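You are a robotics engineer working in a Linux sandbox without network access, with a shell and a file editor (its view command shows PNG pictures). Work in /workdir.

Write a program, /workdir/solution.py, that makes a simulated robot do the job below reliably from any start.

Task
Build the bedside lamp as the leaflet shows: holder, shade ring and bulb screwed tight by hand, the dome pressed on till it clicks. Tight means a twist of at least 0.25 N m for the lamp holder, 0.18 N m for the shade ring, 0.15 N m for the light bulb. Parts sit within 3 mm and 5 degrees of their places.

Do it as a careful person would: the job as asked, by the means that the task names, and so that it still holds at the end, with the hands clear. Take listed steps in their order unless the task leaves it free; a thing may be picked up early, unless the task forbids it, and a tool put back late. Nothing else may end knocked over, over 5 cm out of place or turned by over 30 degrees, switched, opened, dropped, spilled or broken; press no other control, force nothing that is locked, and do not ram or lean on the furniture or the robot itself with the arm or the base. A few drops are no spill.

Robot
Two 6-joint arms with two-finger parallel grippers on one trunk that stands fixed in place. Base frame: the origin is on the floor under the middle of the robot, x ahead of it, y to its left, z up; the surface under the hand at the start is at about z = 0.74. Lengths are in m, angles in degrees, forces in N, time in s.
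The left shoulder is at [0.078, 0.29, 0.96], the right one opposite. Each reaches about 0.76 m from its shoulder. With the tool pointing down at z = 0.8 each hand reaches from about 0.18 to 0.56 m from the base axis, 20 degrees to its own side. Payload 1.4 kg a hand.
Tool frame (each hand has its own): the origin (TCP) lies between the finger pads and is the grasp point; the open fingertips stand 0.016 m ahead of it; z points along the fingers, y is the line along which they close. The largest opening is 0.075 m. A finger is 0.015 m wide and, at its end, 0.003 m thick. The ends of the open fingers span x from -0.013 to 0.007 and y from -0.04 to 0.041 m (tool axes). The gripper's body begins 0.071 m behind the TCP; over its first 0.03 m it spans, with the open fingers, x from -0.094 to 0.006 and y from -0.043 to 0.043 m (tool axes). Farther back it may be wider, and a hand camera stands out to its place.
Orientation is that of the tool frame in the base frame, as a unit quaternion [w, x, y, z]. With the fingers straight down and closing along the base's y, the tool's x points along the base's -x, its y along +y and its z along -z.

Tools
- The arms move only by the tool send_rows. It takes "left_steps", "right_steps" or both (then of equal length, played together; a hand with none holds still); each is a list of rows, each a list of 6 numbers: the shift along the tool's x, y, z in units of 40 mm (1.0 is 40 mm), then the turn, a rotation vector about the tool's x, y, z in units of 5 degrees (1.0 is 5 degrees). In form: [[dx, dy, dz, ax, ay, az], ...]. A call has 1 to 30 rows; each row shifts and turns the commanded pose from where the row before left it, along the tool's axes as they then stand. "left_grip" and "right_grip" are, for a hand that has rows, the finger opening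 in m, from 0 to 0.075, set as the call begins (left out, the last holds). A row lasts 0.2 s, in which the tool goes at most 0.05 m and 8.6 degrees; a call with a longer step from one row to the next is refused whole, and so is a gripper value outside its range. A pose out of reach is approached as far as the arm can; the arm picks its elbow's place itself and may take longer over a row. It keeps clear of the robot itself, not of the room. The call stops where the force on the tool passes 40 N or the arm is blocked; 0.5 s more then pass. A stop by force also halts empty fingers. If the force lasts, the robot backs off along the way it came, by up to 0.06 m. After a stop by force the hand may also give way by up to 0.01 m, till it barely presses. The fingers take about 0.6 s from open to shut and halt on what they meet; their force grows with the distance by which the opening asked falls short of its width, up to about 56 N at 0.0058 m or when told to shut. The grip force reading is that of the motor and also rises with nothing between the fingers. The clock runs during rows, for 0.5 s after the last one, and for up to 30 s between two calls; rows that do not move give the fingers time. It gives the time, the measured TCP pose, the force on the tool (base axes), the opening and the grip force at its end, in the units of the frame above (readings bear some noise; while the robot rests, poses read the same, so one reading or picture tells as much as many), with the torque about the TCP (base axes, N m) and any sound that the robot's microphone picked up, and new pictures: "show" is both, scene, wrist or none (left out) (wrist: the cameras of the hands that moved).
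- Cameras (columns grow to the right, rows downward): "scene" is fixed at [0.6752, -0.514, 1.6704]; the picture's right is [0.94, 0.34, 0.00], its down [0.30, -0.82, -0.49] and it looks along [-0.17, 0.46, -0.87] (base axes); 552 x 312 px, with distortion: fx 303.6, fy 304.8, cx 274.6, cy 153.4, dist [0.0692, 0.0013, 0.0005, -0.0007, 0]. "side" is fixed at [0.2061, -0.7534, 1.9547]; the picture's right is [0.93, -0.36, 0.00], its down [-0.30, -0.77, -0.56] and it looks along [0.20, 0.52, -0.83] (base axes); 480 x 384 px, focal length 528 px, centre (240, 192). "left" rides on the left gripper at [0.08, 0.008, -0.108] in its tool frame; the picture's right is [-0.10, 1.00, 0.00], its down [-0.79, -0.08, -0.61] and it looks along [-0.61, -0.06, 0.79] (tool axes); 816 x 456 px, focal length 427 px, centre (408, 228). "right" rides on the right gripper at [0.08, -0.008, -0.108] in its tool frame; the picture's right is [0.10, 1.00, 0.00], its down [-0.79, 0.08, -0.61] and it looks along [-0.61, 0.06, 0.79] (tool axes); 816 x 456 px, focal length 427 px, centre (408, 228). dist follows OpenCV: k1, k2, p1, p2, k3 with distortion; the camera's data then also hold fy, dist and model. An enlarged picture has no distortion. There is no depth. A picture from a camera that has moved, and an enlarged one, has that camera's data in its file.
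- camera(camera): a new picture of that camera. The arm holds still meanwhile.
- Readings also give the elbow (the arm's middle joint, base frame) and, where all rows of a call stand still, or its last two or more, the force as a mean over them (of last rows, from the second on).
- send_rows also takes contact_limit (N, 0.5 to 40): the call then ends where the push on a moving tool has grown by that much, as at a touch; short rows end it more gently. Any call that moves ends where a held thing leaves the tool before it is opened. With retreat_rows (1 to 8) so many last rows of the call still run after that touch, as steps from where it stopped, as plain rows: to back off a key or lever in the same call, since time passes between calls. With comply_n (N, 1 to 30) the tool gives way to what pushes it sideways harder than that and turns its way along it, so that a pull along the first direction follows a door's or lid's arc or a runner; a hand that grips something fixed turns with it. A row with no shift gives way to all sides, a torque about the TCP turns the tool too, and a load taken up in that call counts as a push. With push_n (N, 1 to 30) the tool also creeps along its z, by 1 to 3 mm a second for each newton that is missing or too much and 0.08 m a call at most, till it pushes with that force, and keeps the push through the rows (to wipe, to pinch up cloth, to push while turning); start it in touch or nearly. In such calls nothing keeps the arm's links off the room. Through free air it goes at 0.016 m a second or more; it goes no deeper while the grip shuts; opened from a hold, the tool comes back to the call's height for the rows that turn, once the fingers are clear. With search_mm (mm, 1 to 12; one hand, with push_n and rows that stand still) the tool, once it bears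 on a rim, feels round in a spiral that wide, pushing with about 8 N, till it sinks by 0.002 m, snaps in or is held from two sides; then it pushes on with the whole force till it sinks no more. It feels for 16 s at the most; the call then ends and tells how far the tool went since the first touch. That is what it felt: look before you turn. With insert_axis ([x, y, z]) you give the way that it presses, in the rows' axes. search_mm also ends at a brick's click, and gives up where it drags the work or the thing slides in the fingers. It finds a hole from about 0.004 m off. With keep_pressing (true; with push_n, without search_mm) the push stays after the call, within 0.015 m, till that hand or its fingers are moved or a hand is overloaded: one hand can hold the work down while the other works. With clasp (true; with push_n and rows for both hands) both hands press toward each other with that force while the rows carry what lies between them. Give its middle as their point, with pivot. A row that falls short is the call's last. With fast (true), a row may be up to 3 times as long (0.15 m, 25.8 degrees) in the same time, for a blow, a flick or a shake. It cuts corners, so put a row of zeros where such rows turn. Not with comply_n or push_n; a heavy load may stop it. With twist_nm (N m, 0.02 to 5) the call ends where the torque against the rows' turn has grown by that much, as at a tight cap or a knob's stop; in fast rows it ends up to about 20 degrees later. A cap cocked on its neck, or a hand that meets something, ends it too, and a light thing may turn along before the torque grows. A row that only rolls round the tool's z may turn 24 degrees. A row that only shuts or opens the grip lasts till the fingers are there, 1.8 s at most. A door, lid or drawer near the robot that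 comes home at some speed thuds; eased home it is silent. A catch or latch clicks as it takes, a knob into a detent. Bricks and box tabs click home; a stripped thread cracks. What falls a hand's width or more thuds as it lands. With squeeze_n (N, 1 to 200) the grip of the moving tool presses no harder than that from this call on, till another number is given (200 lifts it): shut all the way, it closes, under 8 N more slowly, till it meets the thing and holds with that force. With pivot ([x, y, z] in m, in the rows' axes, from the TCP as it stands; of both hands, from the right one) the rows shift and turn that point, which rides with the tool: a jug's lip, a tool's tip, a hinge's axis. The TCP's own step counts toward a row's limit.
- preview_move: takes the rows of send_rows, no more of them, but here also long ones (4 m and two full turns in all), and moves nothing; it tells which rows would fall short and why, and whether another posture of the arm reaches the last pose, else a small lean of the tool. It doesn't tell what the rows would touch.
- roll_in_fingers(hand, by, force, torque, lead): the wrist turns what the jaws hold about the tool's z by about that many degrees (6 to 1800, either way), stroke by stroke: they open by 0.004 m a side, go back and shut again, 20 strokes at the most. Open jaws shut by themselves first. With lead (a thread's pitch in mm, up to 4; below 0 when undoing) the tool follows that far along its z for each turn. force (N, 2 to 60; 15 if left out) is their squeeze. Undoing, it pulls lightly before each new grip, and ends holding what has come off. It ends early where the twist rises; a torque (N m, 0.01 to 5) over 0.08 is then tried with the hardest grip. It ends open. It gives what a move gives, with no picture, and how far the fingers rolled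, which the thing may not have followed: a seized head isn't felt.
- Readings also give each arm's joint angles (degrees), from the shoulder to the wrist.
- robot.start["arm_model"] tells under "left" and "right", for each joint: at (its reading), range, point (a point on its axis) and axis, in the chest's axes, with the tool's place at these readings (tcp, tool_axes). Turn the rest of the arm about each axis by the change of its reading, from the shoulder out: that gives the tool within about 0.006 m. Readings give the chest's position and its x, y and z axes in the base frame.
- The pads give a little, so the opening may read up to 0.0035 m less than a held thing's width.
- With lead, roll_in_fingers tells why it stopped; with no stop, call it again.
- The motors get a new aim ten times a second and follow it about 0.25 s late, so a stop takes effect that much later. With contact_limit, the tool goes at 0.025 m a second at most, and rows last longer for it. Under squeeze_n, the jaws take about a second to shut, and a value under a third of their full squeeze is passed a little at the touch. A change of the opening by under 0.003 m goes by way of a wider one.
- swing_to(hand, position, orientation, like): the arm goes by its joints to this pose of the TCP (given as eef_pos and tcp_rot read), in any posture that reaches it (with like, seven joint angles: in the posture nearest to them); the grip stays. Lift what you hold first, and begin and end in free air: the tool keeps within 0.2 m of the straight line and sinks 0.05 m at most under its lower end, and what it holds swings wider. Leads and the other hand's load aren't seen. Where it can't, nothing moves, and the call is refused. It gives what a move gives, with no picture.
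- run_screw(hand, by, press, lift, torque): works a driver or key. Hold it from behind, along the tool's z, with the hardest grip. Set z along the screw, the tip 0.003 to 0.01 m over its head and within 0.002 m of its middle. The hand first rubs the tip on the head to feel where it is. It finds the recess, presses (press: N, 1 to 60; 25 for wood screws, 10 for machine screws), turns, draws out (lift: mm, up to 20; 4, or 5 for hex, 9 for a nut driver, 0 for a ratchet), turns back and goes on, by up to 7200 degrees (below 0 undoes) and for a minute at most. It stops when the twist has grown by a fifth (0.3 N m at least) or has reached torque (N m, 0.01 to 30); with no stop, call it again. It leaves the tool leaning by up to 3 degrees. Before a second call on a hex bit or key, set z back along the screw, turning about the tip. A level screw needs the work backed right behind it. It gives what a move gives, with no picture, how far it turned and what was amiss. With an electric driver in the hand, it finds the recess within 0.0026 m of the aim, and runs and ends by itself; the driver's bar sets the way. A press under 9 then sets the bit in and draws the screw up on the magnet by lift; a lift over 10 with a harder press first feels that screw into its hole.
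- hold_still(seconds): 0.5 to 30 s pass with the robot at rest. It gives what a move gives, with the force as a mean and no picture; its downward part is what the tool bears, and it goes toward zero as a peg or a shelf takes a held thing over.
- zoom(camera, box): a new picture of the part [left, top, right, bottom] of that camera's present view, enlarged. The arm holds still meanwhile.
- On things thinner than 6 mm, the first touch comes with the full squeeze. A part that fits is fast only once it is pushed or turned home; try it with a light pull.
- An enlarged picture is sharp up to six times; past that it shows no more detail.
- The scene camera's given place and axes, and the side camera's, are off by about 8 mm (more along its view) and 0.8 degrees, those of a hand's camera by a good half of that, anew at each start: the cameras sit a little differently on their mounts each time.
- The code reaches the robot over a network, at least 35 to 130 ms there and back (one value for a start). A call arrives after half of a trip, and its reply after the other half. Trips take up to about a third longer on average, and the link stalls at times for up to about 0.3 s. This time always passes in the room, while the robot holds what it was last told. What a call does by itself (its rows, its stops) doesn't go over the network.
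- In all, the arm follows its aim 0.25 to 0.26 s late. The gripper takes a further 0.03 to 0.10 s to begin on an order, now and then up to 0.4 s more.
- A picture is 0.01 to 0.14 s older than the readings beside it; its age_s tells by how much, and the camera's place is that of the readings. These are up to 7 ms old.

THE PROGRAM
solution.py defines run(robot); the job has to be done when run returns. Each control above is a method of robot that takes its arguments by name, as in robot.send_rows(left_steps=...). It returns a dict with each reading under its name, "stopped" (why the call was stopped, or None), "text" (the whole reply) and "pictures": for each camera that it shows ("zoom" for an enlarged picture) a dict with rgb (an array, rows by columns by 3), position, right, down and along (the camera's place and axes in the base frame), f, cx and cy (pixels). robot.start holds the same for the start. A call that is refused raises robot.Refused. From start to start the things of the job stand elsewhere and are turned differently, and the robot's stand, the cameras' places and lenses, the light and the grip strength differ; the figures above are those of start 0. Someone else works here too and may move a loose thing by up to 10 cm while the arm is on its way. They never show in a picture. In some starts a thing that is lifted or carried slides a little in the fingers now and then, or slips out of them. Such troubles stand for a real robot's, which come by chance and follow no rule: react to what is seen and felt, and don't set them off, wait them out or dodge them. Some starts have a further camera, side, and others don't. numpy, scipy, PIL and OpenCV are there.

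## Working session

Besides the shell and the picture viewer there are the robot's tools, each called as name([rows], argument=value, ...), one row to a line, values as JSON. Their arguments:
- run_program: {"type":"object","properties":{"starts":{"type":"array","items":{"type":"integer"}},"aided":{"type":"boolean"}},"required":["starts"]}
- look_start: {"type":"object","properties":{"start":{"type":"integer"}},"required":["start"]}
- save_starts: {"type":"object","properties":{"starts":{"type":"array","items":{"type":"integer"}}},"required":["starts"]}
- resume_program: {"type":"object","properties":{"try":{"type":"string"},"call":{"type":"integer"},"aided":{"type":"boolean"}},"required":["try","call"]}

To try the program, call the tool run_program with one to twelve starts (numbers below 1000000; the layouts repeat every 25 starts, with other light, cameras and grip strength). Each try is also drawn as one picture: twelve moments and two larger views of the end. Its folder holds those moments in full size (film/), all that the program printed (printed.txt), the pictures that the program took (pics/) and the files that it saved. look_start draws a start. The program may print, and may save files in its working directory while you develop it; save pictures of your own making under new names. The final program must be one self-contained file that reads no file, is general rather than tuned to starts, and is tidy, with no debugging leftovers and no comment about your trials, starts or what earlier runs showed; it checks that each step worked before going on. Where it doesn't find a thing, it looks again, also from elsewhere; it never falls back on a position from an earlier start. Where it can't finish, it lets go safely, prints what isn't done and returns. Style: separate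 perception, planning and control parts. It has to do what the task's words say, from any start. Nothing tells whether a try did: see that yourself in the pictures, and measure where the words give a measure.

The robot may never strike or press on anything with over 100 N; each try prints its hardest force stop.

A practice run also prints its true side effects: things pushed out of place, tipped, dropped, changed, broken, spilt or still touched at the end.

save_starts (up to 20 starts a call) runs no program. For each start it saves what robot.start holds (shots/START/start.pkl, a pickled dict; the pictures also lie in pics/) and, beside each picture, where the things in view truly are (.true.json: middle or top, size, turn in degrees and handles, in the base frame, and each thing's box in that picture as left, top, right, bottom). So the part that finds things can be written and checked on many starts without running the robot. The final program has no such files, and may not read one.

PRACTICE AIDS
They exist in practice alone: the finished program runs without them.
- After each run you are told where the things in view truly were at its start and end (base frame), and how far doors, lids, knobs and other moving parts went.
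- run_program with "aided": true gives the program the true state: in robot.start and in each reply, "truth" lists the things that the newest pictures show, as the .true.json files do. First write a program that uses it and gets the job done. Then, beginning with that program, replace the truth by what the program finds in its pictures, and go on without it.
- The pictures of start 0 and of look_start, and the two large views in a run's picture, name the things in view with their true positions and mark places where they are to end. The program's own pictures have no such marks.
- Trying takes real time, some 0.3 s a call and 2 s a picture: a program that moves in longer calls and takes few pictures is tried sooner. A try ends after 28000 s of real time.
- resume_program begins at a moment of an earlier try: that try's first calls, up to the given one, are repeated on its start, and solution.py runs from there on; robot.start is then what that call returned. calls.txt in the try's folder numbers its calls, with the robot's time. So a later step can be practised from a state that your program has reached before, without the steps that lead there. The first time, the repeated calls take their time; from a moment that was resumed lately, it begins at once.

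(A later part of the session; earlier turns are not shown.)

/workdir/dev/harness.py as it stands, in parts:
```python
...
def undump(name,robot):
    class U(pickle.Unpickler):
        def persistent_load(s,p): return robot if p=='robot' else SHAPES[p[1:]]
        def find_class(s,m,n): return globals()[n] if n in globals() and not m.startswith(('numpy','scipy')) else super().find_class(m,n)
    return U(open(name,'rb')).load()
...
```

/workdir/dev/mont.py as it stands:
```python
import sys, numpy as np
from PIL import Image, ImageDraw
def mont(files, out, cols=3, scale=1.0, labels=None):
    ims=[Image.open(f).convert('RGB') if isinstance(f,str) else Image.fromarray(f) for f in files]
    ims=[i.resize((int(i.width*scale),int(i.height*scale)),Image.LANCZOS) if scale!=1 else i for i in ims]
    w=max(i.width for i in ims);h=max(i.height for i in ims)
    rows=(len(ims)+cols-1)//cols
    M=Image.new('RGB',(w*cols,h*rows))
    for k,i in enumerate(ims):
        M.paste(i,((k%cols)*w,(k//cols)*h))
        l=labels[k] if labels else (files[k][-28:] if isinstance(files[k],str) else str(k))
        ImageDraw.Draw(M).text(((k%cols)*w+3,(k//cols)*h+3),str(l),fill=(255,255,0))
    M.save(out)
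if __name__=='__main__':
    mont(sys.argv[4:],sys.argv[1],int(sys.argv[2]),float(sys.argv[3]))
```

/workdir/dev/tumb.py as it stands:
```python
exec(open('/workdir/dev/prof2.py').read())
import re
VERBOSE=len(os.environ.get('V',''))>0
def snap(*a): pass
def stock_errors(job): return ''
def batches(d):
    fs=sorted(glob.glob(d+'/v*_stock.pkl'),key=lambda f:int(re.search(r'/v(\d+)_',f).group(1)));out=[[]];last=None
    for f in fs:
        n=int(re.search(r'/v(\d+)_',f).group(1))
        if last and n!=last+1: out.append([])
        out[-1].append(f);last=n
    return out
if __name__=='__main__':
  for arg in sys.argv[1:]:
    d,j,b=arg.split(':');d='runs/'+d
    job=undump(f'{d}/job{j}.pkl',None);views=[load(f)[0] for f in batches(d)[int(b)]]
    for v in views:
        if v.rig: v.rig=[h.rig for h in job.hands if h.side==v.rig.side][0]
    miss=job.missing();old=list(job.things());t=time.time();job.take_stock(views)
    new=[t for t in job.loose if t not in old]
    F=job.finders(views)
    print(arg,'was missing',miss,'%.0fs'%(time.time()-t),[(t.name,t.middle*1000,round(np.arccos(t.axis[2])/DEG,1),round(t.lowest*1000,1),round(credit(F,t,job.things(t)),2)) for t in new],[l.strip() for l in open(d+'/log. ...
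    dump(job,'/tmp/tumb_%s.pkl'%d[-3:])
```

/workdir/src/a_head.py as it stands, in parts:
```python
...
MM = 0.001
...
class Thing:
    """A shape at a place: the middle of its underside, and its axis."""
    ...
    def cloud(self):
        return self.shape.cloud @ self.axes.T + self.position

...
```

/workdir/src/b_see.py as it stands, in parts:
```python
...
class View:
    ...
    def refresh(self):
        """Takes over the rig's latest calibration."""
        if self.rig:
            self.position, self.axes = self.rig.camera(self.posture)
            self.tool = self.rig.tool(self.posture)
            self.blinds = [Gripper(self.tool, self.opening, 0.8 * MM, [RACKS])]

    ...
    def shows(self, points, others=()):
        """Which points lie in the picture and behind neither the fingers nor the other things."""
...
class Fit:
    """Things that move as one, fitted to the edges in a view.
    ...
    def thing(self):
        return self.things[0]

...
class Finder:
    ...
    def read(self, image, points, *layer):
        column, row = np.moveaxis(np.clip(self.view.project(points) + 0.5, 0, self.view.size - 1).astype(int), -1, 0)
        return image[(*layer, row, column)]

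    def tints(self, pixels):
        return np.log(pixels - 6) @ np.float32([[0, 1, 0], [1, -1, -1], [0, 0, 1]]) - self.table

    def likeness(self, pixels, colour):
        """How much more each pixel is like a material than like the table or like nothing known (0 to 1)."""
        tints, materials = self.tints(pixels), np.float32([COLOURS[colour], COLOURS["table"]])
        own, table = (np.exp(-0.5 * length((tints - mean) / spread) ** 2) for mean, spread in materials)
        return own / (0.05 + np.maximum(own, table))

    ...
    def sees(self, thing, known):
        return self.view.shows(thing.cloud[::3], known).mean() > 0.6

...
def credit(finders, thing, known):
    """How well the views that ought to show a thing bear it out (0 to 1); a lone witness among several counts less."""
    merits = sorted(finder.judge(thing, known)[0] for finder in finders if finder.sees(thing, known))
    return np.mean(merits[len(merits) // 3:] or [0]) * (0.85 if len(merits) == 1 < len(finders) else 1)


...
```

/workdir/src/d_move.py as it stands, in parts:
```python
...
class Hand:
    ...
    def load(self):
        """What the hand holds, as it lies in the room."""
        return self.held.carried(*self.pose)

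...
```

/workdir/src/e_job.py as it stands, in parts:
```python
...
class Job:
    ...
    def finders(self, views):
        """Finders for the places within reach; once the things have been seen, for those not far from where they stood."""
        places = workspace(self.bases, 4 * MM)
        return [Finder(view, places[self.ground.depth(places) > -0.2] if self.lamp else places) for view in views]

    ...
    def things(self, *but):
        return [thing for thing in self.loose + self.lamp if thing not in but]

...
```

View /workdir/view/a.png

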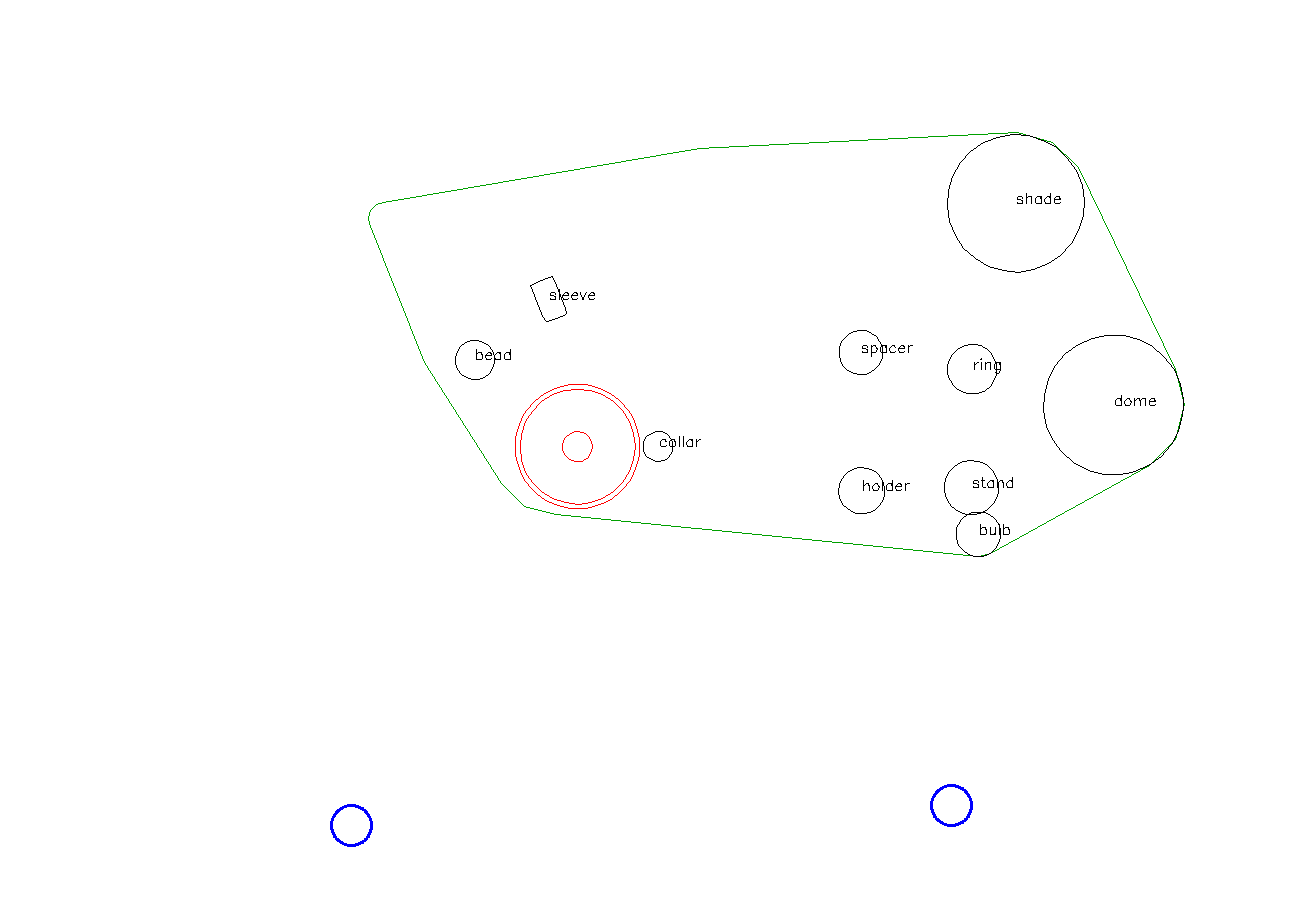

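```bash
cd /workdir && sed -n '/^class Fit/,$p' src/b_see.py
```

```text
class Fit:
    """Things that move as one, fitted to the edges in a view.

    spread tells how far they may be from where they are thought to be (x, y, z), and tilt how far they may lean.
    point is where the first thing's axis is found at the pivot's height, and covariance how sure that is.
    support is the share of the outline that was found, out of count points.
    """

    def __init__(self, view, things, spread, others=(), tilt=1e-5, pivot=None):
        self.view, self.things, self.others = view, list(things), list(others)
        self.pivot = things[0].shape.height / 2 if pivot is None else pivot
        self.support, self.count = 0.0, 0
        spread = np.concatenate([np.broadcast_to(spread, 3), [tilt] * 3])
        prior, self.covariance = np.diag(spread ** -2), np.diag(spread[:3] ** 2)
        start, upright = self.point, self.thing.axis
        if not self.trace():
            return
        self.shift(np.concatenate([self.search(spread[:3]), np.zeros(3)]))
        sway = np.clip(2 * tilt * things[0].shape.radius * view.focal / length(start - view.position), 4, 14)
        for reach, afresh in ((sway, True), (0.7 * sway, False), (0.5 * sway, False), (2, True), (2, False)):
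            if afresh and not self.trace():
                return
            lever = view.leverage(self.points, self.normals)
            jacobian = np.hstack([lever, np.cross(self.points - self.point, lever)])
            offsets, trust = view.seek(self.points, self.normals, reach)
            pull = np.concatenate([start - self.point, np.cross(self.thing.axis, upright)])
            step, information = robust_step(jacobian, offsets, trust, max(0.3 * reach, 0.7), prior, pull)
            self.shift(step)
        self.count, self.covariance = len(offsets), np.linalg.inv(information + prior)[:3, :3]
        self.support = np.mean((np.abs(offsets - jacobian @ step) < 1) & (trust > 0.2))

    @property
    def thing(self):
        return self.things[0]

    @property
    def point(self):
        return self.thing.at(self.pivot)

    def trace(self):
        outlines = [self.view.outline(thing, [t for t in self.things if t is not thing] + self.others) for thing in self.things]
        self.points, self.normals = (np.concatenate(column) for column in zip(*outlines))
        return len(self.points) >= 8

    def shift(self, step):
        pivot, rotation = self.point, turn(step[3:])
        self.points = pivot + step[:3] + (self.points - pivot) @ rotation.T
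        self.things = [t.moved(pivot + step[:3] + rotation @ (t.position - pivot), rotation @ t.axis) for t in self.things]

    def search(self, spread):
        """The shift, out to three spreads, that lays most of the outline on edges."""
        lever = self.view.leverage(self.points, self.normals) * spread
        ways = np.linalg.svd(lever, full_matrices=False)[2]
        pixels = np.abs(lever @ ways.T).max(0)
        fineness = max(1.5, pixels.max() / 6)
        steps = grid(*[np.arange(-count, count + 1) * fineness / size for size in pixels + 1e-6 for count in [int(3 * size / fineness)]])
        steps = steps[length(steps) < 3.01]
        reach = int(3 * length(pixels)) + 2
        strength = np.minimum(np.divide(*self.view.contrast(self.points, self.normals, reach)), 0.08)
        strength = cv2.GaussianBlur(strength, (0, 0), 0.6 * fineness, sigmaY=0.01)
        merit = strength[np.arange(len(lever)), np.rint(steps @ ways @ lever.T).astype(int) + reach].mean(1)
        return steps[(merit * (1 - 0.02 * length(steps) ** 2)).argmax()] @ ways * spread


def fit_in_hand(view, load, others, pivot=None):
    """Fits a part in its own hand's view; it may have slid down, or swung about the line between the fingers."""
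    first = Fit(view, [load], 0.8 * MM, others, 2 * DEG, pivot)
    if first.support > 0.66 and length(first.thing.middle - load.middle) < 2 * MM:
        return first
    (tcp, tool), merit, best = view.tool, first.support + 0.04, first
    for swing in (0, 5, -5, 12, -12, 20, -20, 30, -30):
        rotation = turn(tool[:, 1] * swing * DEG)
        for slip in np.arange(0, 17, 4) * MM if merit < 0.82 else ():
            guess = load.moved(tcp + rotation @ (load.position - tcp) - UP * slip, rotation @ load.axis)
            fit = Fit(view, [guess], 2 * MM, others, 4 * DEG, pivot)
            rating = fit.support * min(fit.count / (0.8 * first.count + 1), 1) - 0.2 * angle_between(fit.thing.axis, load.axis)
            if rating > merit:
                merit, best = rating, fit
    return best


class Estimate:
    """A place that is known ever better as sightings of it come in."""

    def __init__(self, point, spread):
        self.point, self.covariance = point, np.eye(3) * spread ** 2

    def blur(self, spread):
        self.covariance = self.covariance + np.eye(3) * spread ** 2

    def sight(self, origin, first, second):
        """Takes in that the place lies from the origin as the second fit's point lies from the first's."""
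        ray = unit(first.point - first.view.position)
        noise = first.covariance + second.covariance + np.eye(3) * (0.2 * MM) ** 2 + np.outer(ray, ray) * (2 * MM) ** 2
        gain = self.covariance @ np.linalg.inv(self.covariance + noise)
        self.point = self.point + gain @ (origin + second.point - first.point - self.point)
        self.covariance = self.covariance - gain @ self.covariance

    @property
    def doubt(self):
        """The level direction in which the place is least sure, as long as the spread there."""
        variances, ways = np.linalg.eigh(self.covariance[:2, :2])
        return np.append(ways[:, 1], 0) * np.sqrt(variances[1])


def find_fingers(rig, views):
    """Learns how the hand camera sits on its mount from the dark outline of the open fingers."""
    image = np.median([view.image.mean(2) for view in views], 0).astype(np.float32)
    counts = (14, 12, 3, 2, 6, 6, 6, 6)
    sides = np.repeat(np.diff(FINGER_OUTLINE, axis=0), counts, 0)
    shares = np.concatenate([(np.arange(count) + 0.5) / count for count in counts])[:, None]
    finger = np.repeat(FINGER_OUTLINE[:-1], counts, 0) + shares * sides + [0, OPEN / 2, 0]
    points, sides = np.vstack([finger, finger * [1, -1, 1]]), np.vstack([sides, sides * [-1, 1, -1]])

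    def project(points, mount):
        local = (points @ turn(mount[..., 3:]) - rig.eye - mount[..., None, :3]) @ rig.eye_axes
        return local[..., :2] / local[..., 2:] * views[0].focal + views[0].centre

    def outward(mount):
        return unit(project(points + 0.01 * sides, mount) - project(points, mount))[:, ::-1] * [-1, 1]

    mounts = np.pad(grid(*[np.arange(-16, 17, 1.25) * MM] * 3), ((0, 0), (0, 3)))
    smooth, pixels, normals = cv2.GaussianBlur(np.log(image), (0, 0), 1.5), project(points, mounts), 2.5 * outward(np.zeros(6))
    mount = mounts[np.clip(sample(smooth, pixels + normals) - sample(smooth, pixels - normals), -0.1, 0.25).sum(1).argmax()]
    prior = np.diag(np.repeat([8 * MM, 0.6 * DEG], 3) ** -2)
    for reach in (5, 4, 3, 2, 2):
        pixels, normals, offsets = project(points, mount), outward(mount), np.arange(-reach - 2, reach + 3)
        profile = sample(image, pixels[:, None] + offsets[:, None] * normals[:, None])
        slope = (profile[:, 2:] - profile[:, :-2]) / 2
        best, fine, height = peaks(slope, slope[:, 1:-1] * np.exp(-0.5 * (offsets[2:-2] / reach) ** 2))
        found, trust = offsets[2:-2][best] + fine, np.clip(height / profile.mean(1) / 0.04, 0, 1) ** 2 * (pixels[:, 1] < 395)
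        jacobian = ((project(points, mount + np.eye(6) * 1e-6) - pixels) * normals).sum(2).T / 1e-6
        mount = mount + robust_step(jacobian, found, trust, 0.3 * reach, prior, -mount)[0]
    rig.errors[Rig.MOUNT] = rig.expected[Rig.MOUNT] = mount
    rig.spread[Rig.MOUNT] = np.repeat([0.35 * MM, 0.15 * DEG], 3)


def edge_maps(view, blur):
    """How much of an edge there is round each pixel, for each of eight directions of its normal."""
    gx, gy = (cv2.Sobel(np.log(view.image), cv2.CV_32F, *order) / 8 for order in ((1, 0), (0, 1)))
    maps = []
    for c, s, _ in (heading(angle).astype(np.float32) for angle in np.arange(8) * np.pi / 8):
        directed = np.minimum(length(gx * c + gy * s), 0.1) - np.minimum(length(gy * c - gx * s), 0.1)
        maps.append(cv2.GaussianBlur(np.maximum(directed, 0), (0, 0), blur))
    return np.array(maps)


def edge_kinds(normals):
    return np.round(bearing(normals) / np.pi * 8).astype(int) % 8


def align_view(view, things):
    """Moves a badly placed view until the things' outlines lie on its edges."""
    points, normals = (np.concatenate(column) for column in zip(*(view.outline(thing, spacing=9) for thing in things)))
    if len(points) < 20:
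        return
    sway = np.arange(-10, 10.1, 0.5)
    turns = turn(np.stack(np.meshgrid(sway, sway, np.arange(-7.5, 7.6, 1.5)), -1).reshape(-1, 3) * DEG)
    maps, kinds, local, merit = edge_maps(view, 3), edge_kinds(normals), view.local(points), []
    for batch in np.array_split(turns, 40):
        turned = local @ batch
        pixels = (turned[..., :2] / turned[..., 2:] * view.focal + view.centre).round().astype(int)
        inside = (pixels >= 0).all(-1) & (pixels < view.size).all(-1)
        pixels = np.clip(pixels, 0, view.size - 1)
        merit.append((maps[kinds, pixels[..., 1], pixels[..., 0]] * inside).sum(1))
    position, axes = view.position, view.axes
    view.axes = axes @ turns[np.concatenate(merit).argmax()]
    prior = np.diag(1 / np.repeat([0.02, 0.1], 3) ** 2)
    for reach in (14, 10, 7, 5, 3):
        points, normals = (np.concatenate(column) for column in zip(*(view.outline(thing) for thing in things)))
        lever = view.leverage(points, normals)
        pull = np.concatenate([position - view.position, turn_vector(axes @ view.axes.T)])
        step = robust_step(-np.hstack([lever, np.cross(points - view.position, lever)]), *view.seek(points, normals, reach),
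                           0.25 * reach, prior, pull)[0]
        view.position, view.axes = view.position + step[:3], turn(step[3:]) @ view.axes


def mosaic(tiles):
    """One picture out of enlarged pictures from the same place."""
    focal = np.mean([tile["f"] for tile in tiles])
    corners = np.array([(np.array([[0, 0], tile["rgb"].shape[1::-1]]) - [tile["cx"], tile["cy"]]) * focal / tile["f"] for tile in tiles])
    first = corners.min((0, 1))
    size = (corners.max((0, 1)) - first).astype(int)
    rgb = np.zeros((size[1], size[0], 3), np.uint8)
    for tile, corner in zip(tiles, corners[:, 0] - first):
        scale = focal / tile["f"]
        warp = np.column_stack([np.eye(2) * scale, corner + (scale - 1) / 2])
        cv2.warpAffine(tile["rgb"], warp, tuple(size), rgb, cv2.INTER_CUBIC, cv2.BORDER_TRANSPARENT)
    return {**tiles[0], "rgb": rgb, "f": focal, "cx": -first[0], "cy": -first[1]}


# Mean and spread of each material's colour beside the table's: logarithms of green, of red over green and of blue over green.
COLOURS = {"table": ((0, 0, 0), (0.3, 0.025, 0.03)), "grey": ((-0.2, -0.07, 0.12), (0.35, 0.035, 0.05)),
           "dark": ((-0.95, -0.04, 0.07), (0.6, 0.05, 0.07)), "brass": ((-0.25, 0.16, -0.75), (0.5, 0.09, 0.33)),
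           "wood": ((-0.3, 0.18, -0.24), (0.4, 0.07, 0.11)), "green": ((-0.28, -0.22, -0.12), (0.45, 0.08, 0.11)),
           "pale": ((0.35, -0.05, 0.05), (0.4, 0.03, 0.04)), "cream": ((0.3, -0.05, 0.025), (0.45, 0.03, 0.04))}


def workspace(bases, spacing):
    """Shifts from the origin to places on the table that an arm may reach."""
    places = grid(np.arange(0.172, 0.82, spacing), np.arange(-0.72, 0.72, spacing), [0.0])
    return places[length(places[:, None, :2] - np.array(bases)[:, :2]).min(1) < 0.76]


def perches(places, things):
    """The places over which a thing stands, raised to its top there."""
    cloud = np.vstack([thing.cloud for thing in things])
    under = cKDTree(cloud[:, :2]).query(places[:, :2], 60, distance_upper_bound=8 * MM)[1]
    heights = np.append(cloud[:, 2] - TABLE, 0)[under].max(1)
    return (places + np.outer(heights, UP))[heights > 7 * MM]


class Finder:
    """Searches one view for things that rest at some places of the table."""

    def __init__(self, view, places):
        self.view, self.places, self.table = view, places[view.shows(places + UP * (TABLE + 0.01))], 0
        middle = self.places[(np.abs(self.places[:, 1]) < 0.45) & (self.places[:, 0] < 0.65)]
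        if len(middle):
            self.table = np.median(self.tints(self.read(view.image, middle + UP * TABLE)), 0)

    def on_top_of(self, things):
        """A finder for what rests on these things."""
        finder = copy(self)
        finder.places = perches(self.places, things)
        return finder

    def read(self, image, points, *layer):
        column, row = np.moveaxis(np.clip(self.view.project(points) + 0.5, 0, self.view.size - 1).astype(int), -1, 0)
        return image[(*layer, row, column)]

    def tints(self, pixels):
        return np.log(pixels - 6) @ np.float32([[0, 1, 0], [1, -1, -1], [0, 0, 1]]) - self.table

    def likeness(self, pixels, colour):
        """How much more each pixel is like a material than like the table or like nothing known (0 to 1)."""
        tints, materials = self.tints(pixels), np.float32([COLOURS[colour], COLOURS["table"]])
        own, table = (np.exp(-0.5 * length((tints - mean) / spread) ** 2) for mean, spread in materials)
        return own / (0.05 + np.maximum(own, table))

    def scan(self, model, likeness, edges):
        """Places where colour and edges suit a model that stands over the origin, as (merit, thing)."""
        spots = model.cloud[np.linspace(0, len(model.shape.cloud) - 1, 14).astype(int)]
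        tint = self.read(likeness, spots + self.places[:, None]).mean(1)
        places, tint = self.places[tint > 0.3], tint[tint > 0.3]
        apart = tint - 0.6 * self.read(likeness, 2 * spots - model.middle + places[:, None]).mean(1)
        cells, hits = (places // [0.05, 0.05, 0.015]) @ [1, 100, 10000], []
        for cell in list(dict.fromkeys(cells[np.argsort(-apart)]))[:16]:
            near = places[cells == cell]
            points, normals = self.view.outline(model.shifted(near.mean(0)), spacing=4)
            if len(points) > 15:
                merit = self.read(edges, points + (near - near.mean(0))[:, None], edge_kinds(normals)).mean(1) * tint[cells == cell] ** 0.5
                hits.append((merit.max(), model.shifted(near[merit.argmax()])))
        return hits

    def candidates(self, wanted, known):
        """Things that the view seems to show, for each list of models."""
        edges, found, unclaimed = edge_maps(self.view, 2.2), [], np.ones(self.view.size[::-1], np.float32)
        for thing in known:
            if thing.name not in ("foot", "stand") and self.view.local(thing.cloud)[:, 2].min() > 0.02:
                cv2.fillConvexPoly(unclaimed, cv2.convexHull(self.view.project(thing.cloud).astype(np.int32)), 0.5)
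        for models in wanted:
            likeness = self.likeness(self.view.image, models[0].shape.colour) * unclaimed
            hits = sorted((hit for model in models for hit in self.scan(model, likeness, edges)), key=lambda hit: -hit[0])
            hits = [thing for _, thing in hits[:40] if stands_free(thing, known) and self.sees(thing, known)]
            found += [thing for merit, thing in (self.judge(hit, known) for hit in hits[:6]) if merit > 0.5]
        return found

    def sees(self, thing, known):
        return self.view.shows(thing.cloud[::3], known).mean() > 0.6

    def judge(self, thing, known):
        """Fits a thing that may be there. Gives its merit (about 0 to 1; a large fit is rarely chance) and the thing as fitted."""
        fit = Fit(self.view, [thing], [2.5 * MM, 2.5 * MM, 1 * MM], known, 1e-5 if thing.upright else 5 * DEG)
        spots = fit.thing.cloud[self.view.shows(fit.thing.cloud, known)]
        if fit.count < 25 or not len(spots):
            return 0, thing
        axis = turn(UP * (bearing(fit.thing.axis) - bearing(thing.axis))) @ thing.axis if thing.lying else fit.thing.axis
        found = on_table(thing.name, axis).shifted(fit.thing.middle * [1, 1, 0] + UP * thing.lowest)
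        tint = self.likeness(self.read(self.view.image, spots), thing.shape.colour).mean()
        return fit.support * tint ** 0.4 * (thing.shape.radius / 0.02) ** 0.12, found


def stands_free(thing, known):
    """Whether a thing takes up no room on the table that a known one has."""
    others = [] if thing.tumbled else [other for other in known if {thing.name, other.name} != {"bulb", "stand"}]
    return all(length((thing.middle - other.middle)[:2]) > 0.7 * (thing.shape.radius + other.shape.radius) and
               (thing.upright or other.shape.distance((thing.cloud - other.position) @ other.axes).min() > -8 * MM)
               for other in others)


def credit(finders, thing, known):
    """How well the views that ought to show a thing bear it out (0 to 1); a lone witness among several counts less."""
    merits = sorted(finder.judge(thing, known)[0] for finder in finders if finder.sees(thing, known))
    return np.mean(merits[len(merits) // 3:] or [0]) * (0.85 if len(merits) == 1 < len(finders) else 1)


def find(finders, wanted, known):
    """Finds a thing for each list of models, where it can.

    Doubtful finds are taken only once all views have been searched, and never in a tumbled pose.
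    """
    names, found, doubtful = [models[0].name for models in wanted], [], []
    for number, finder in enumerate(finders + finders[:1] * 2):
        missing, rated, late = {models[0].name: models for models in wanted if models[0].name in names}, [], number >= len(finders)
        if not missing:
            break
        in_stand = [Thing("bulb", other.at(5 * MM)) for other in known + found if other.name == "stand"]
        for thing in in_stand + finder.candidates(missing.values(), known + found) + doubtful * late:
            repeated = any(other.name == thing.name and length(other.middle - thing.middle) < 3 * MM for _, other in rated)
            if thing.name in names and not repeated:
                rated.append((credit(finders, thing, known + found), thing))
        for merit, thing in sorted(rated, key=lambda hit: -hit[0]):
            log('   cand', thing.name, round(merit, 2), thing.middle * 1000, thing.name in names and stands_free(thing, known + found)) if VERBOSE else 0  #dev
            placed = known + found
            if merit > 0.55 and thing.name in names and stands_free(thing, placed) and any(other.sees(thing, placed) for other in finders):
                if merit > 0.72 or (late and not thing.tumbled):
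                    names.remove(thing.name)
                    found.append(thing)
                else:
                    doubtful.append(thing)
    return found


def agreed_height(sightings):
    """The height on which most of the sightings (height, support) that can tell agree, or None."""
    sightings = [sighting for sighting in sightings if sighting]
    heights = np.array([height for height, support in sightings if support > 0.55])
    agreeing = max((heights[np.abs(heights - height) < 1.5 * MM] for height in heights), key=len, default=[])
    return np.median(agreeing) if len(agreeing) > len(sightings) / 2 else None


class Calibration:
    """Finds both rigs' errors and the places of the things on the table together, from all sightings.

    The sightings cannot tell a shift of the whole; that is pinned by the tool lying about where it is read in a middling posture.
    """

    MIDDLING = np.array([0, 12, 95, 73, 90, 0]) * DEG

    def __init__(self, rigs):
        self.rigs = rigs
        self.sightings = {rig.side: [] for rig in rigs}
        self.guesses = {}

    def add(self, thing, fit):
        """Notes a fit of a thing that stands still."""
        view = fit.view
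        self.guesses.setdefault(thing, thing.position.copy())
        seen = view.local(fit.thing.middle)
        ray, distance = unit(seen), length(seen)
        pixel = distance / view.focal
        depth = distance * (0.006 + 0.3 * pixel / thing.shape.radius)
        floor = np.eye(3) * ((0.3 * MM) ** 2 + (0.0015 * distance) ** 2) + np.outer(ray, ray) * depth ** 2
        covariance = view.axes.T @ fit.covariance @ view.axes + floor
        self.sightings[view.rig.side].append((thing, view.posture, seen, np.linalg.cholesky(np.linalg.inv(covariance)).T))

    def solve(self, rounds=3):
        things = list(self.guesses)
        count = len(self.rigs[0].errors)
        size = count * len(self.rigs)
        for _ in range(rounds):
            precision = np.concatenate([rig.spread for rig in self.rigs] + [[30 * MM] * 2 * len(things)]) ** -2
            pull = np.concatenate([rig.expected - rig.errors for rig in self.rigs] + [(self.guesses[t] - t.position)[:2] for t in things])
            normal, wanted = np.diag(precision), precision * pull
            for number, rig in enumerate(self.rigs):
                if not self.sightings[rig.side]:
                    continue
                owners, postures, seen, whiten = zip(*self.sightings[rig.side])
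                postures, seen, whiten = np.array(postures), np.array(seen), np.array(whiten)
                middles = np.array([thing.middle for thing in owners])

                def misses(errors):
                    position, axes = rig.camera(postures, errors)
                    drift = rig.frames(self.MIDDLING, errors)[0] - rig.chain.pose(self.MIDDLING)[0]
                    return np.vstack([apply(whiten, apply(inverse(axes), middles - position) - seen), drift / (3 * MM)])

                miss = misses(rig.errors)
                jacobian = np.zeros((len(owners) + 1, 3, len(precision)))
                for k, nudge in enumerate(np.eye(count) * 1e-6):
                    jacobian[..., count * number + k] = (misses(rig.errors + nudge) - miss) / 1e-6
                by_place = whiten @ inverse(rig.camera(postures)[1])
                for row, thing in enumerate(owners):
                    column = size + 2 * things.index(thing)
                    jacobian[row, :, column:column + 2] = by_place[row, :, :2]
                scale = max(2.5, 1.5 * np.median(length(miss)))
                weight = np.repeat(np.append(1 / (1 + (length(miss[:-1]) / scale) ** 2), 1), 3)
                jacobian = jacobian.reshape(-1, len(precision))
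                normal += jacobian.T @ (jacobian * weight[:, None])
                wanted -= jacobian.T @ (weight * miss.ravel())
            step = np.linalg.solve(normal, wanted)
            for number, rig in enumerate(self.rigs):
                rig.errors += step[count * number:count * (number + 1)]
            for thing, shift in zip(things, step[size:].reshape(-1, 2)):
                thing.position[:2] += shift
```

```bash
cd /workdir && cat > /tmp/t2.py <<'EOF'
exec(open('/workdir/dev/tumb.py').read().split("if __name__")[0])
for i,b in enumerate(batches(sys.argv[1])): print(i,b[0],len(b))
EOF
OMP_NUM_THREADS=1 python /tmp/t2.py runs/051_start208; grep -n "^TROUBLE\|^STOCK" runs/051_start208/log.txt | cut -c1-80
```

```text
0 runs/051_start208/v002_stock.pkl 12
1 runs/051_start208/v030_stock.pkl 11
2 runs/051_start208/v072_stock.pkl 11
3 runs/051_start208/v097_stock.pkl 11
4 runs/051_start208/v134_stock.pkl 12
5 runs/051_start208/v180_stock.pkl 12
6 runs/051_start208/v204_stock.pkl 11
7 runs/051_start208/v229_stock.pkl 13
8 runs/051_start208/v253_stock.pkl 10
3:STOCK missing [] sleeve[-1.2 -0.6  0. ] ring[-0.3 -1.6  0. ] holder[-0.6 -0.7 
36:TROUBLE cover the left arm did not get there, simulated t 218.0 183.5 ['build
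61:STOCK missing [] sleeve[-0.8 -0.7  0. ] ring[-0.1 -1.7  0. ] holder[-0.4 -0.8
117:TROUBLE collar the right arm did not get there, simulated t 550.8 579.7 ['bu
143:STOCK missing [] sleeve[-0.6 -0.3  0. ] ring[ 0.2 -1.3  0. ] holder[-0.2 -0.
153:TROUBLE collar the left arm did not get there, simulated t 746.1 706.7 ['bui
178:STOCK missing ['collar'] sleeve[-0.7 -0.3  0. ] ring[ 0.1 -1.3  0. ] holder[
218:TROUBLE sleeve the right arm did not get there, simulated t 966.2 997.4 ['bu
245:STOCK missing [] ring[-0.3 -1.4  0. ] holder[-0.6 -0.7  0. ] bead[-0.8 -1.3 
302:TROUBLE bead the left arm did not get there, simulated t 1296.0 1220.7 ['bui
328:STOCK missing ['bead', 'collar'] ring[-0.2 -1.4  0. ] holder[-0.5 -0.7  0. ]
329:TROUBLE bead no bead is found that a hand can take t 1401.6 1411.2 ['build:2
353:STOCK missing ['bead', 'collar'] ring[-0.2 -1.4  0. ] holder[-0.5 -0.7  0. ]
354:TROUBLE bead no bead is found that a hand can take t 1529.0 1538.5 ['build:2
382:STOCK missing ['bead', 'collar'] ring[-0.2 -1.4  0. ] holder[-0.5 -0.7  0. ]
383:TROUBLE bead no bead is found that a hand can take t 1662.6 1672.4 ['build:2
405:STOCK missing ['bead', 'collar'] ring[-0.2 -1.4  0. ] holder[-0.5 -0.7  0. ]
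406:TROUBLE bead no bead is found that a hand can take t 1786.7 1796.2 ['build:2
```

```bash
cd /workdir && V=1 OMP_NUM_THREADS=1 python dev/tumb.py 051_start208:6:6 2>&1 | cut -c1-200 | tail -40; rm -f view/a.png; python dev/mont.py view/a.png 3 0.55 $(ls runs/051_start208/v20[4-9]_stock.jpg runs/051_start208/v21[0-2]_stock.jpg)
```

```text
credit [('ring', 0.91), ('holder', 0.82), ('stand', 0.93), ('spacer', 0.88), ('bulb', 0.83), ('dome', 0.98), ('shade', 0.81)]
   cand collar 0.42 [ 321.5 -312.1  755. ] False
   cand collar 0.45 [ 323.6 -302.8  754. ] True
   cand collar 0.45 [ 323.8 -305.9  754.1] True
   cand collar 0.0 [ 325.3 -309.   751.2] True
   cand collar 0.51 [ 328.8 -344.9  753.8] True
   cand collar 0.67 [402.9 -61.9 767.3] True
   cand collar 0.67 [404.  -62.9 767.3] True
   cand bead 0.58 [445.   -4.3 773.6] True
   cand bead 0.47 [435.   -0.6 781.3] True
   cand bead 0.58 [445.3  -2.5 773.6] True
   cand bead 0.54 [437.7  -0.7 781.3] True
   cand collar 0.34 [ 358.6 -336.9  778.2] True
   cand collar 0.67 [402.9 -61.9 767.3] True
   cand bead 0.58 [445.   -4.3 773.6] True
   cand collar 0.67 [402.9 -61.9 767.3] True
   cand bead 0.58 [445.   -4.3 773.6] True
STOCK missing ['bead', 'collar'] 
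051_start208:6:6 was missing ['bead', 'collar'] 77s [] ['DROPPED bead [449.  -2. 761.] tilt 0 yaw 96.0']
```

View /workdir/view/a.png

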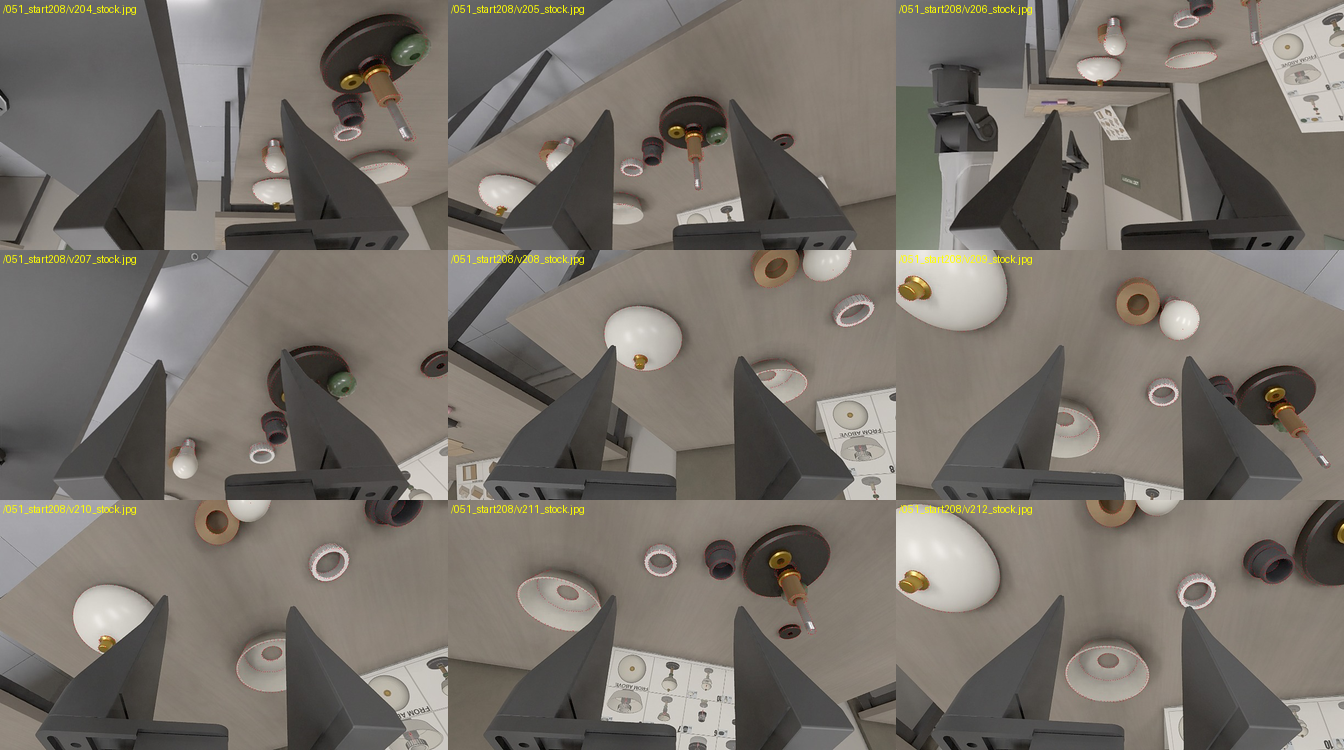

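```bash
cd /workdir && cat > /tmp/t3.py <<'EOF'
exec(open('/workdir/dev/tumb.py').read().split("if __name__")[0])
d='runs/051_start208'
for j,b in ((5,5),(6,6),(7,7)):
  job=undump(f'{d}/job{j}.pkl',None);views=[load(f)[0] for f in batches(d)[b]]
  for v in views:
    if v.rig: v.rig=[h.rig for h in job.hands if h.side==v.rig.side][0]
    v.refresh()
  F=job.finders(views);known=job.things()
  print(job.lamp[0].position*1000)
  for t in (Thing('bead',[.446,-.003,.761]),Thing('collar',[.4035,-.062,.761])):
    out=[]
    for f in F:
        if f.sees(t,known):
            fit=Fit(f.view,[t],[2.5*MM,2.5*MM,1*MM],known)
            spots = fit.thing.cloud[f.view.shows(fit.thing.cloud, known)]
            tint=f.likeness(f.read(f.view.image,spots),t.shape.colour).mean()
            out.append('%.2f/%d/t%.2f'%(fit.support,fit.count,tint))
            if t.name=='bead': print('   ',np.round(np.median(f.tints(f.read(f.view.image,spots)),0)*100))
    print(t.name,round(credit(F,t,known),2),*out)
EOF
OMP_NUM_THREADS=1 python /tmp/t3.py; cat dev/tumb2.py
```

```text
[421.8 -37.9 740. ]
    [-36. -29. -23.]
    [-39. -30. -24.]
    [-48. -27. -22.]
    [-36. -28. -23.]
bead 0.57 0.64/66/t0.66 0.67/64/t0.62 0.73/51/t0.64 0.64/56/t0.65
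collar 0.0
[422.1 -38.1 740. ]
    [-40. -29. -24.]
    [-48. -26. -20.]
    [-41. -27. -21.]
bead 0.61 0.62/88/t0.62 0.74/57/t0.61 0.73/63/t0.64
collar 0.67 0.86/96/t0.67 0.77/71/t0.65 0.93/85/t0.52 0.89/95/t0.51 0.76/45/t0.68
[422.1 -37.3 740. ]
    [-40. -29. -22.]
    [-37. -29. -23.]
    [-41. -28. -23.]
    [-45. -27. -22.]
bead 0.57 0.61/67/t0.67 0.62/71/t0.65 0.75/69/t0.67 0.64/53/t0.69
collar 0.71 0.83/66/t0.71 0.84/70/t0.77 0.86/73/t0.68 0.84/85/t0.71 0.87/62/t0.67 0.90/52/t0.48 0.83/92/t0.59 0.85/95/t0.66 0.86/98/t0.67 0.91/79/t0.58 0.72/46/t0.68
exec(open('/workdir/dev/tumb.py').read().split("if __name__")[0])
import builtins
_log=log
def log(*a): pass
for arg in sys.argv[1:]:
    d,j,b=arg.split(':');d='runs/'+d
    job=undump(f'{d}/job{j}.pkl',None);views=[load(f)[0] for f in batches(d)[int(b)]]
    for v in views:
        if v.rig: v.rig=[h.rig for h in job.hands if h.side==v.rig.side][0]
    job.take_stock(views);F=job.finders(views);P=[f.on_top_of(job.things()) for f in F]
    for name in ('cover','collar','sleeve','bead','spacer','holder','ring','bulb','shade','dome'):
        t=time.time()
        a=find(F,[leaning_poses(name)],job.things());c=find(P,[[on_table(name)]+lying_poses(name)],job.things())
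        print(arg,name,'%.0fs'%(time.time()-t),[(k,t.middle*1000,round(np.arccos(t.axis[2])/DEG),round(t.lowest*1000),round(credit(F,t,job.things()),2),min(job.things(),key=lambda o:length(o.middle-t.middle)).name) for k,x in (('lean',a),('perch',c)) for t in x],flush=True)
```

```bash
cd /workdir && cp -r src dev/src_old7 && tail -n +62 dev/mock.py; cat src/d_move.py | sed -n 1,257p | grep -n "def holds_well" -A12; cat dev/exp_drop.py
```

```text
Job.perform=perform
_pp=Job.plan_pick
def plan_pick(self,*a,**k):
    r=_pp(self,*a,**k);self.note.append('none' if not r else '%s%.0f'%(r[0].side[0].upper(),np.arccos(-r[3].rotation[2,2])/DEG));return r
Job.plan_pick=plan_pick
def layout(s):
    T=truth(s);out=[]
    for t in T:
        if t['name'] in NAMES:
            n=NAMES[t['name']]
            if t['tilt']>30:
                m=lying_poses(n)[20];out.append(m.shifted(np.array(t['centre'])*[1,1,0]))
            else: out.append(Thing(n,t['centre'][:2]+[t['foot_top_z'][0]]))
    return out
def mock(s):
    t0=time.time()
    start=pickle.load(open(f'/workdir/shots/{s}/start.pkl','rb'));job=JOB[0]=Job(Counting(start));job.s=s;job.rows=0;job.note=[];job.now='start'
    if os.path.exists(f'/workdir/dev/cv/rigs{s%25}.pkl'):
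        rigs=undump(f'/workdir/dev/cv/rigs{(s+int(os.environ.get("ROT",0)))%25}.pkl',None)
        for h,r in zip(job.hands,rigs): h.rig.errors=r.errors.copy()
    things=layout(s);job.lamp=[t for t in things if t.name=='foot'];job.loose=[t for t in things if t.name!='foot'];job.ground.extend(things,job.bases);job.scene_pose=1
    _log('start',s,job.missing())
    for h in job.hands: h.joints=h.aim=PARKED.copy()
    try:
        job.build();job.free_hands(STEPS[-1],False)
    except SystemExit: pass
    _log('   ',' '.join(job.note),'| R',length((job.bases-job.lamp[0].position)[:,:2])*100,'cpu',round(time.time()-t0),'rows',job.rows)
if __name__=='__main__':
    for s in (map(int,sys.argv[1:]) if len(sys.argv)>1 else range(25)): mock(s)
52:    def holds_well(self):
53-        """Whether the held part still lies about as it was grasped."""
54-        meant = self.grasp.held(self.held)
55-        return length(self.held.middle - meant.middle) < 6 * MM and angle_between(self.held.axis, meant.axis) < 12 * DEG
56-
57-    def note(self, reply):
58-        joints = self.rig.chain.measured(reply, self.side)
59-        self.slack = np.clip(self.slack + (joints - self.joints)[0] / self.BACKLASH, -1, 1)
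60-        self.joints, self.reply = joints, reply
61-        self.opening = reply[self.side + "_finger_gap"]
62-        self.force, self.torque = np.array(reply[self.side + "_wrist_force"]), np.array(reply[self.side + "_wrist_torque"])
63-
64-    def rows(self, aims):
START=int(os.getcwd().split('start')[-1]) if '/runs/' in os.getcwd() else 0
RNG=np.random.default_rng(START)
EARLY=START%2==0
DROP={n:1 for n in (('cover','collar','sleeve','bead','spacer') if EARLY else ('holder','shade','ring','bulb','dome'))}
if EARLY: DROP['collar']=2
MAXT=14
JOB=[None]
real_play=Hand.play
def play(self,aims,**o):
    names=[];f=sys._getframe(1)
    while f: names.append(f.f_code.co_name);f=f.f_back
    if self.held is not None and DROP.get(self.held.name) and names[:4]==['follow','travel','goto','lead_in'] and len(aims)>8:
        DROP[self.held.name]-=1;k=int(min(RNG.integers(6,17),len(aims)-5));name=self.held.name
        real_play(self,aims[:k]);log('DROPPING',name,k,len(aims),self.load.position*1000,'lamp',JOB[0].lamp[0].position*1000)
        real_play(self,aims[k:k+1],grip=min(self.opening+0.014,OPEN));self.grip(0,20)
        log('DROPPED',TT(JOB[0],name));self.aim,self.lead,self.command=self.joints,np.zeros(6),self.rig.chain.pose(self.joints);self.unsure=True
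        return 'simulated'
    return real_play(self,aims,**o)
Hand.play=play
_perform=Job.perform
def perform(self,step):
    JOB[0]=self
    if EARLY and step.number==7: raise SystemExit('early part done')
    _perform(self,step)
Job.perform=perform
real_run=run
def run(robot):
    robot=Counting(robot)
    try: real_run(robot)
    except SystemExit as e: print(e)
    finally: log('real',time.time()-T0,'cpu',time.process_time(),robot.spent)
```

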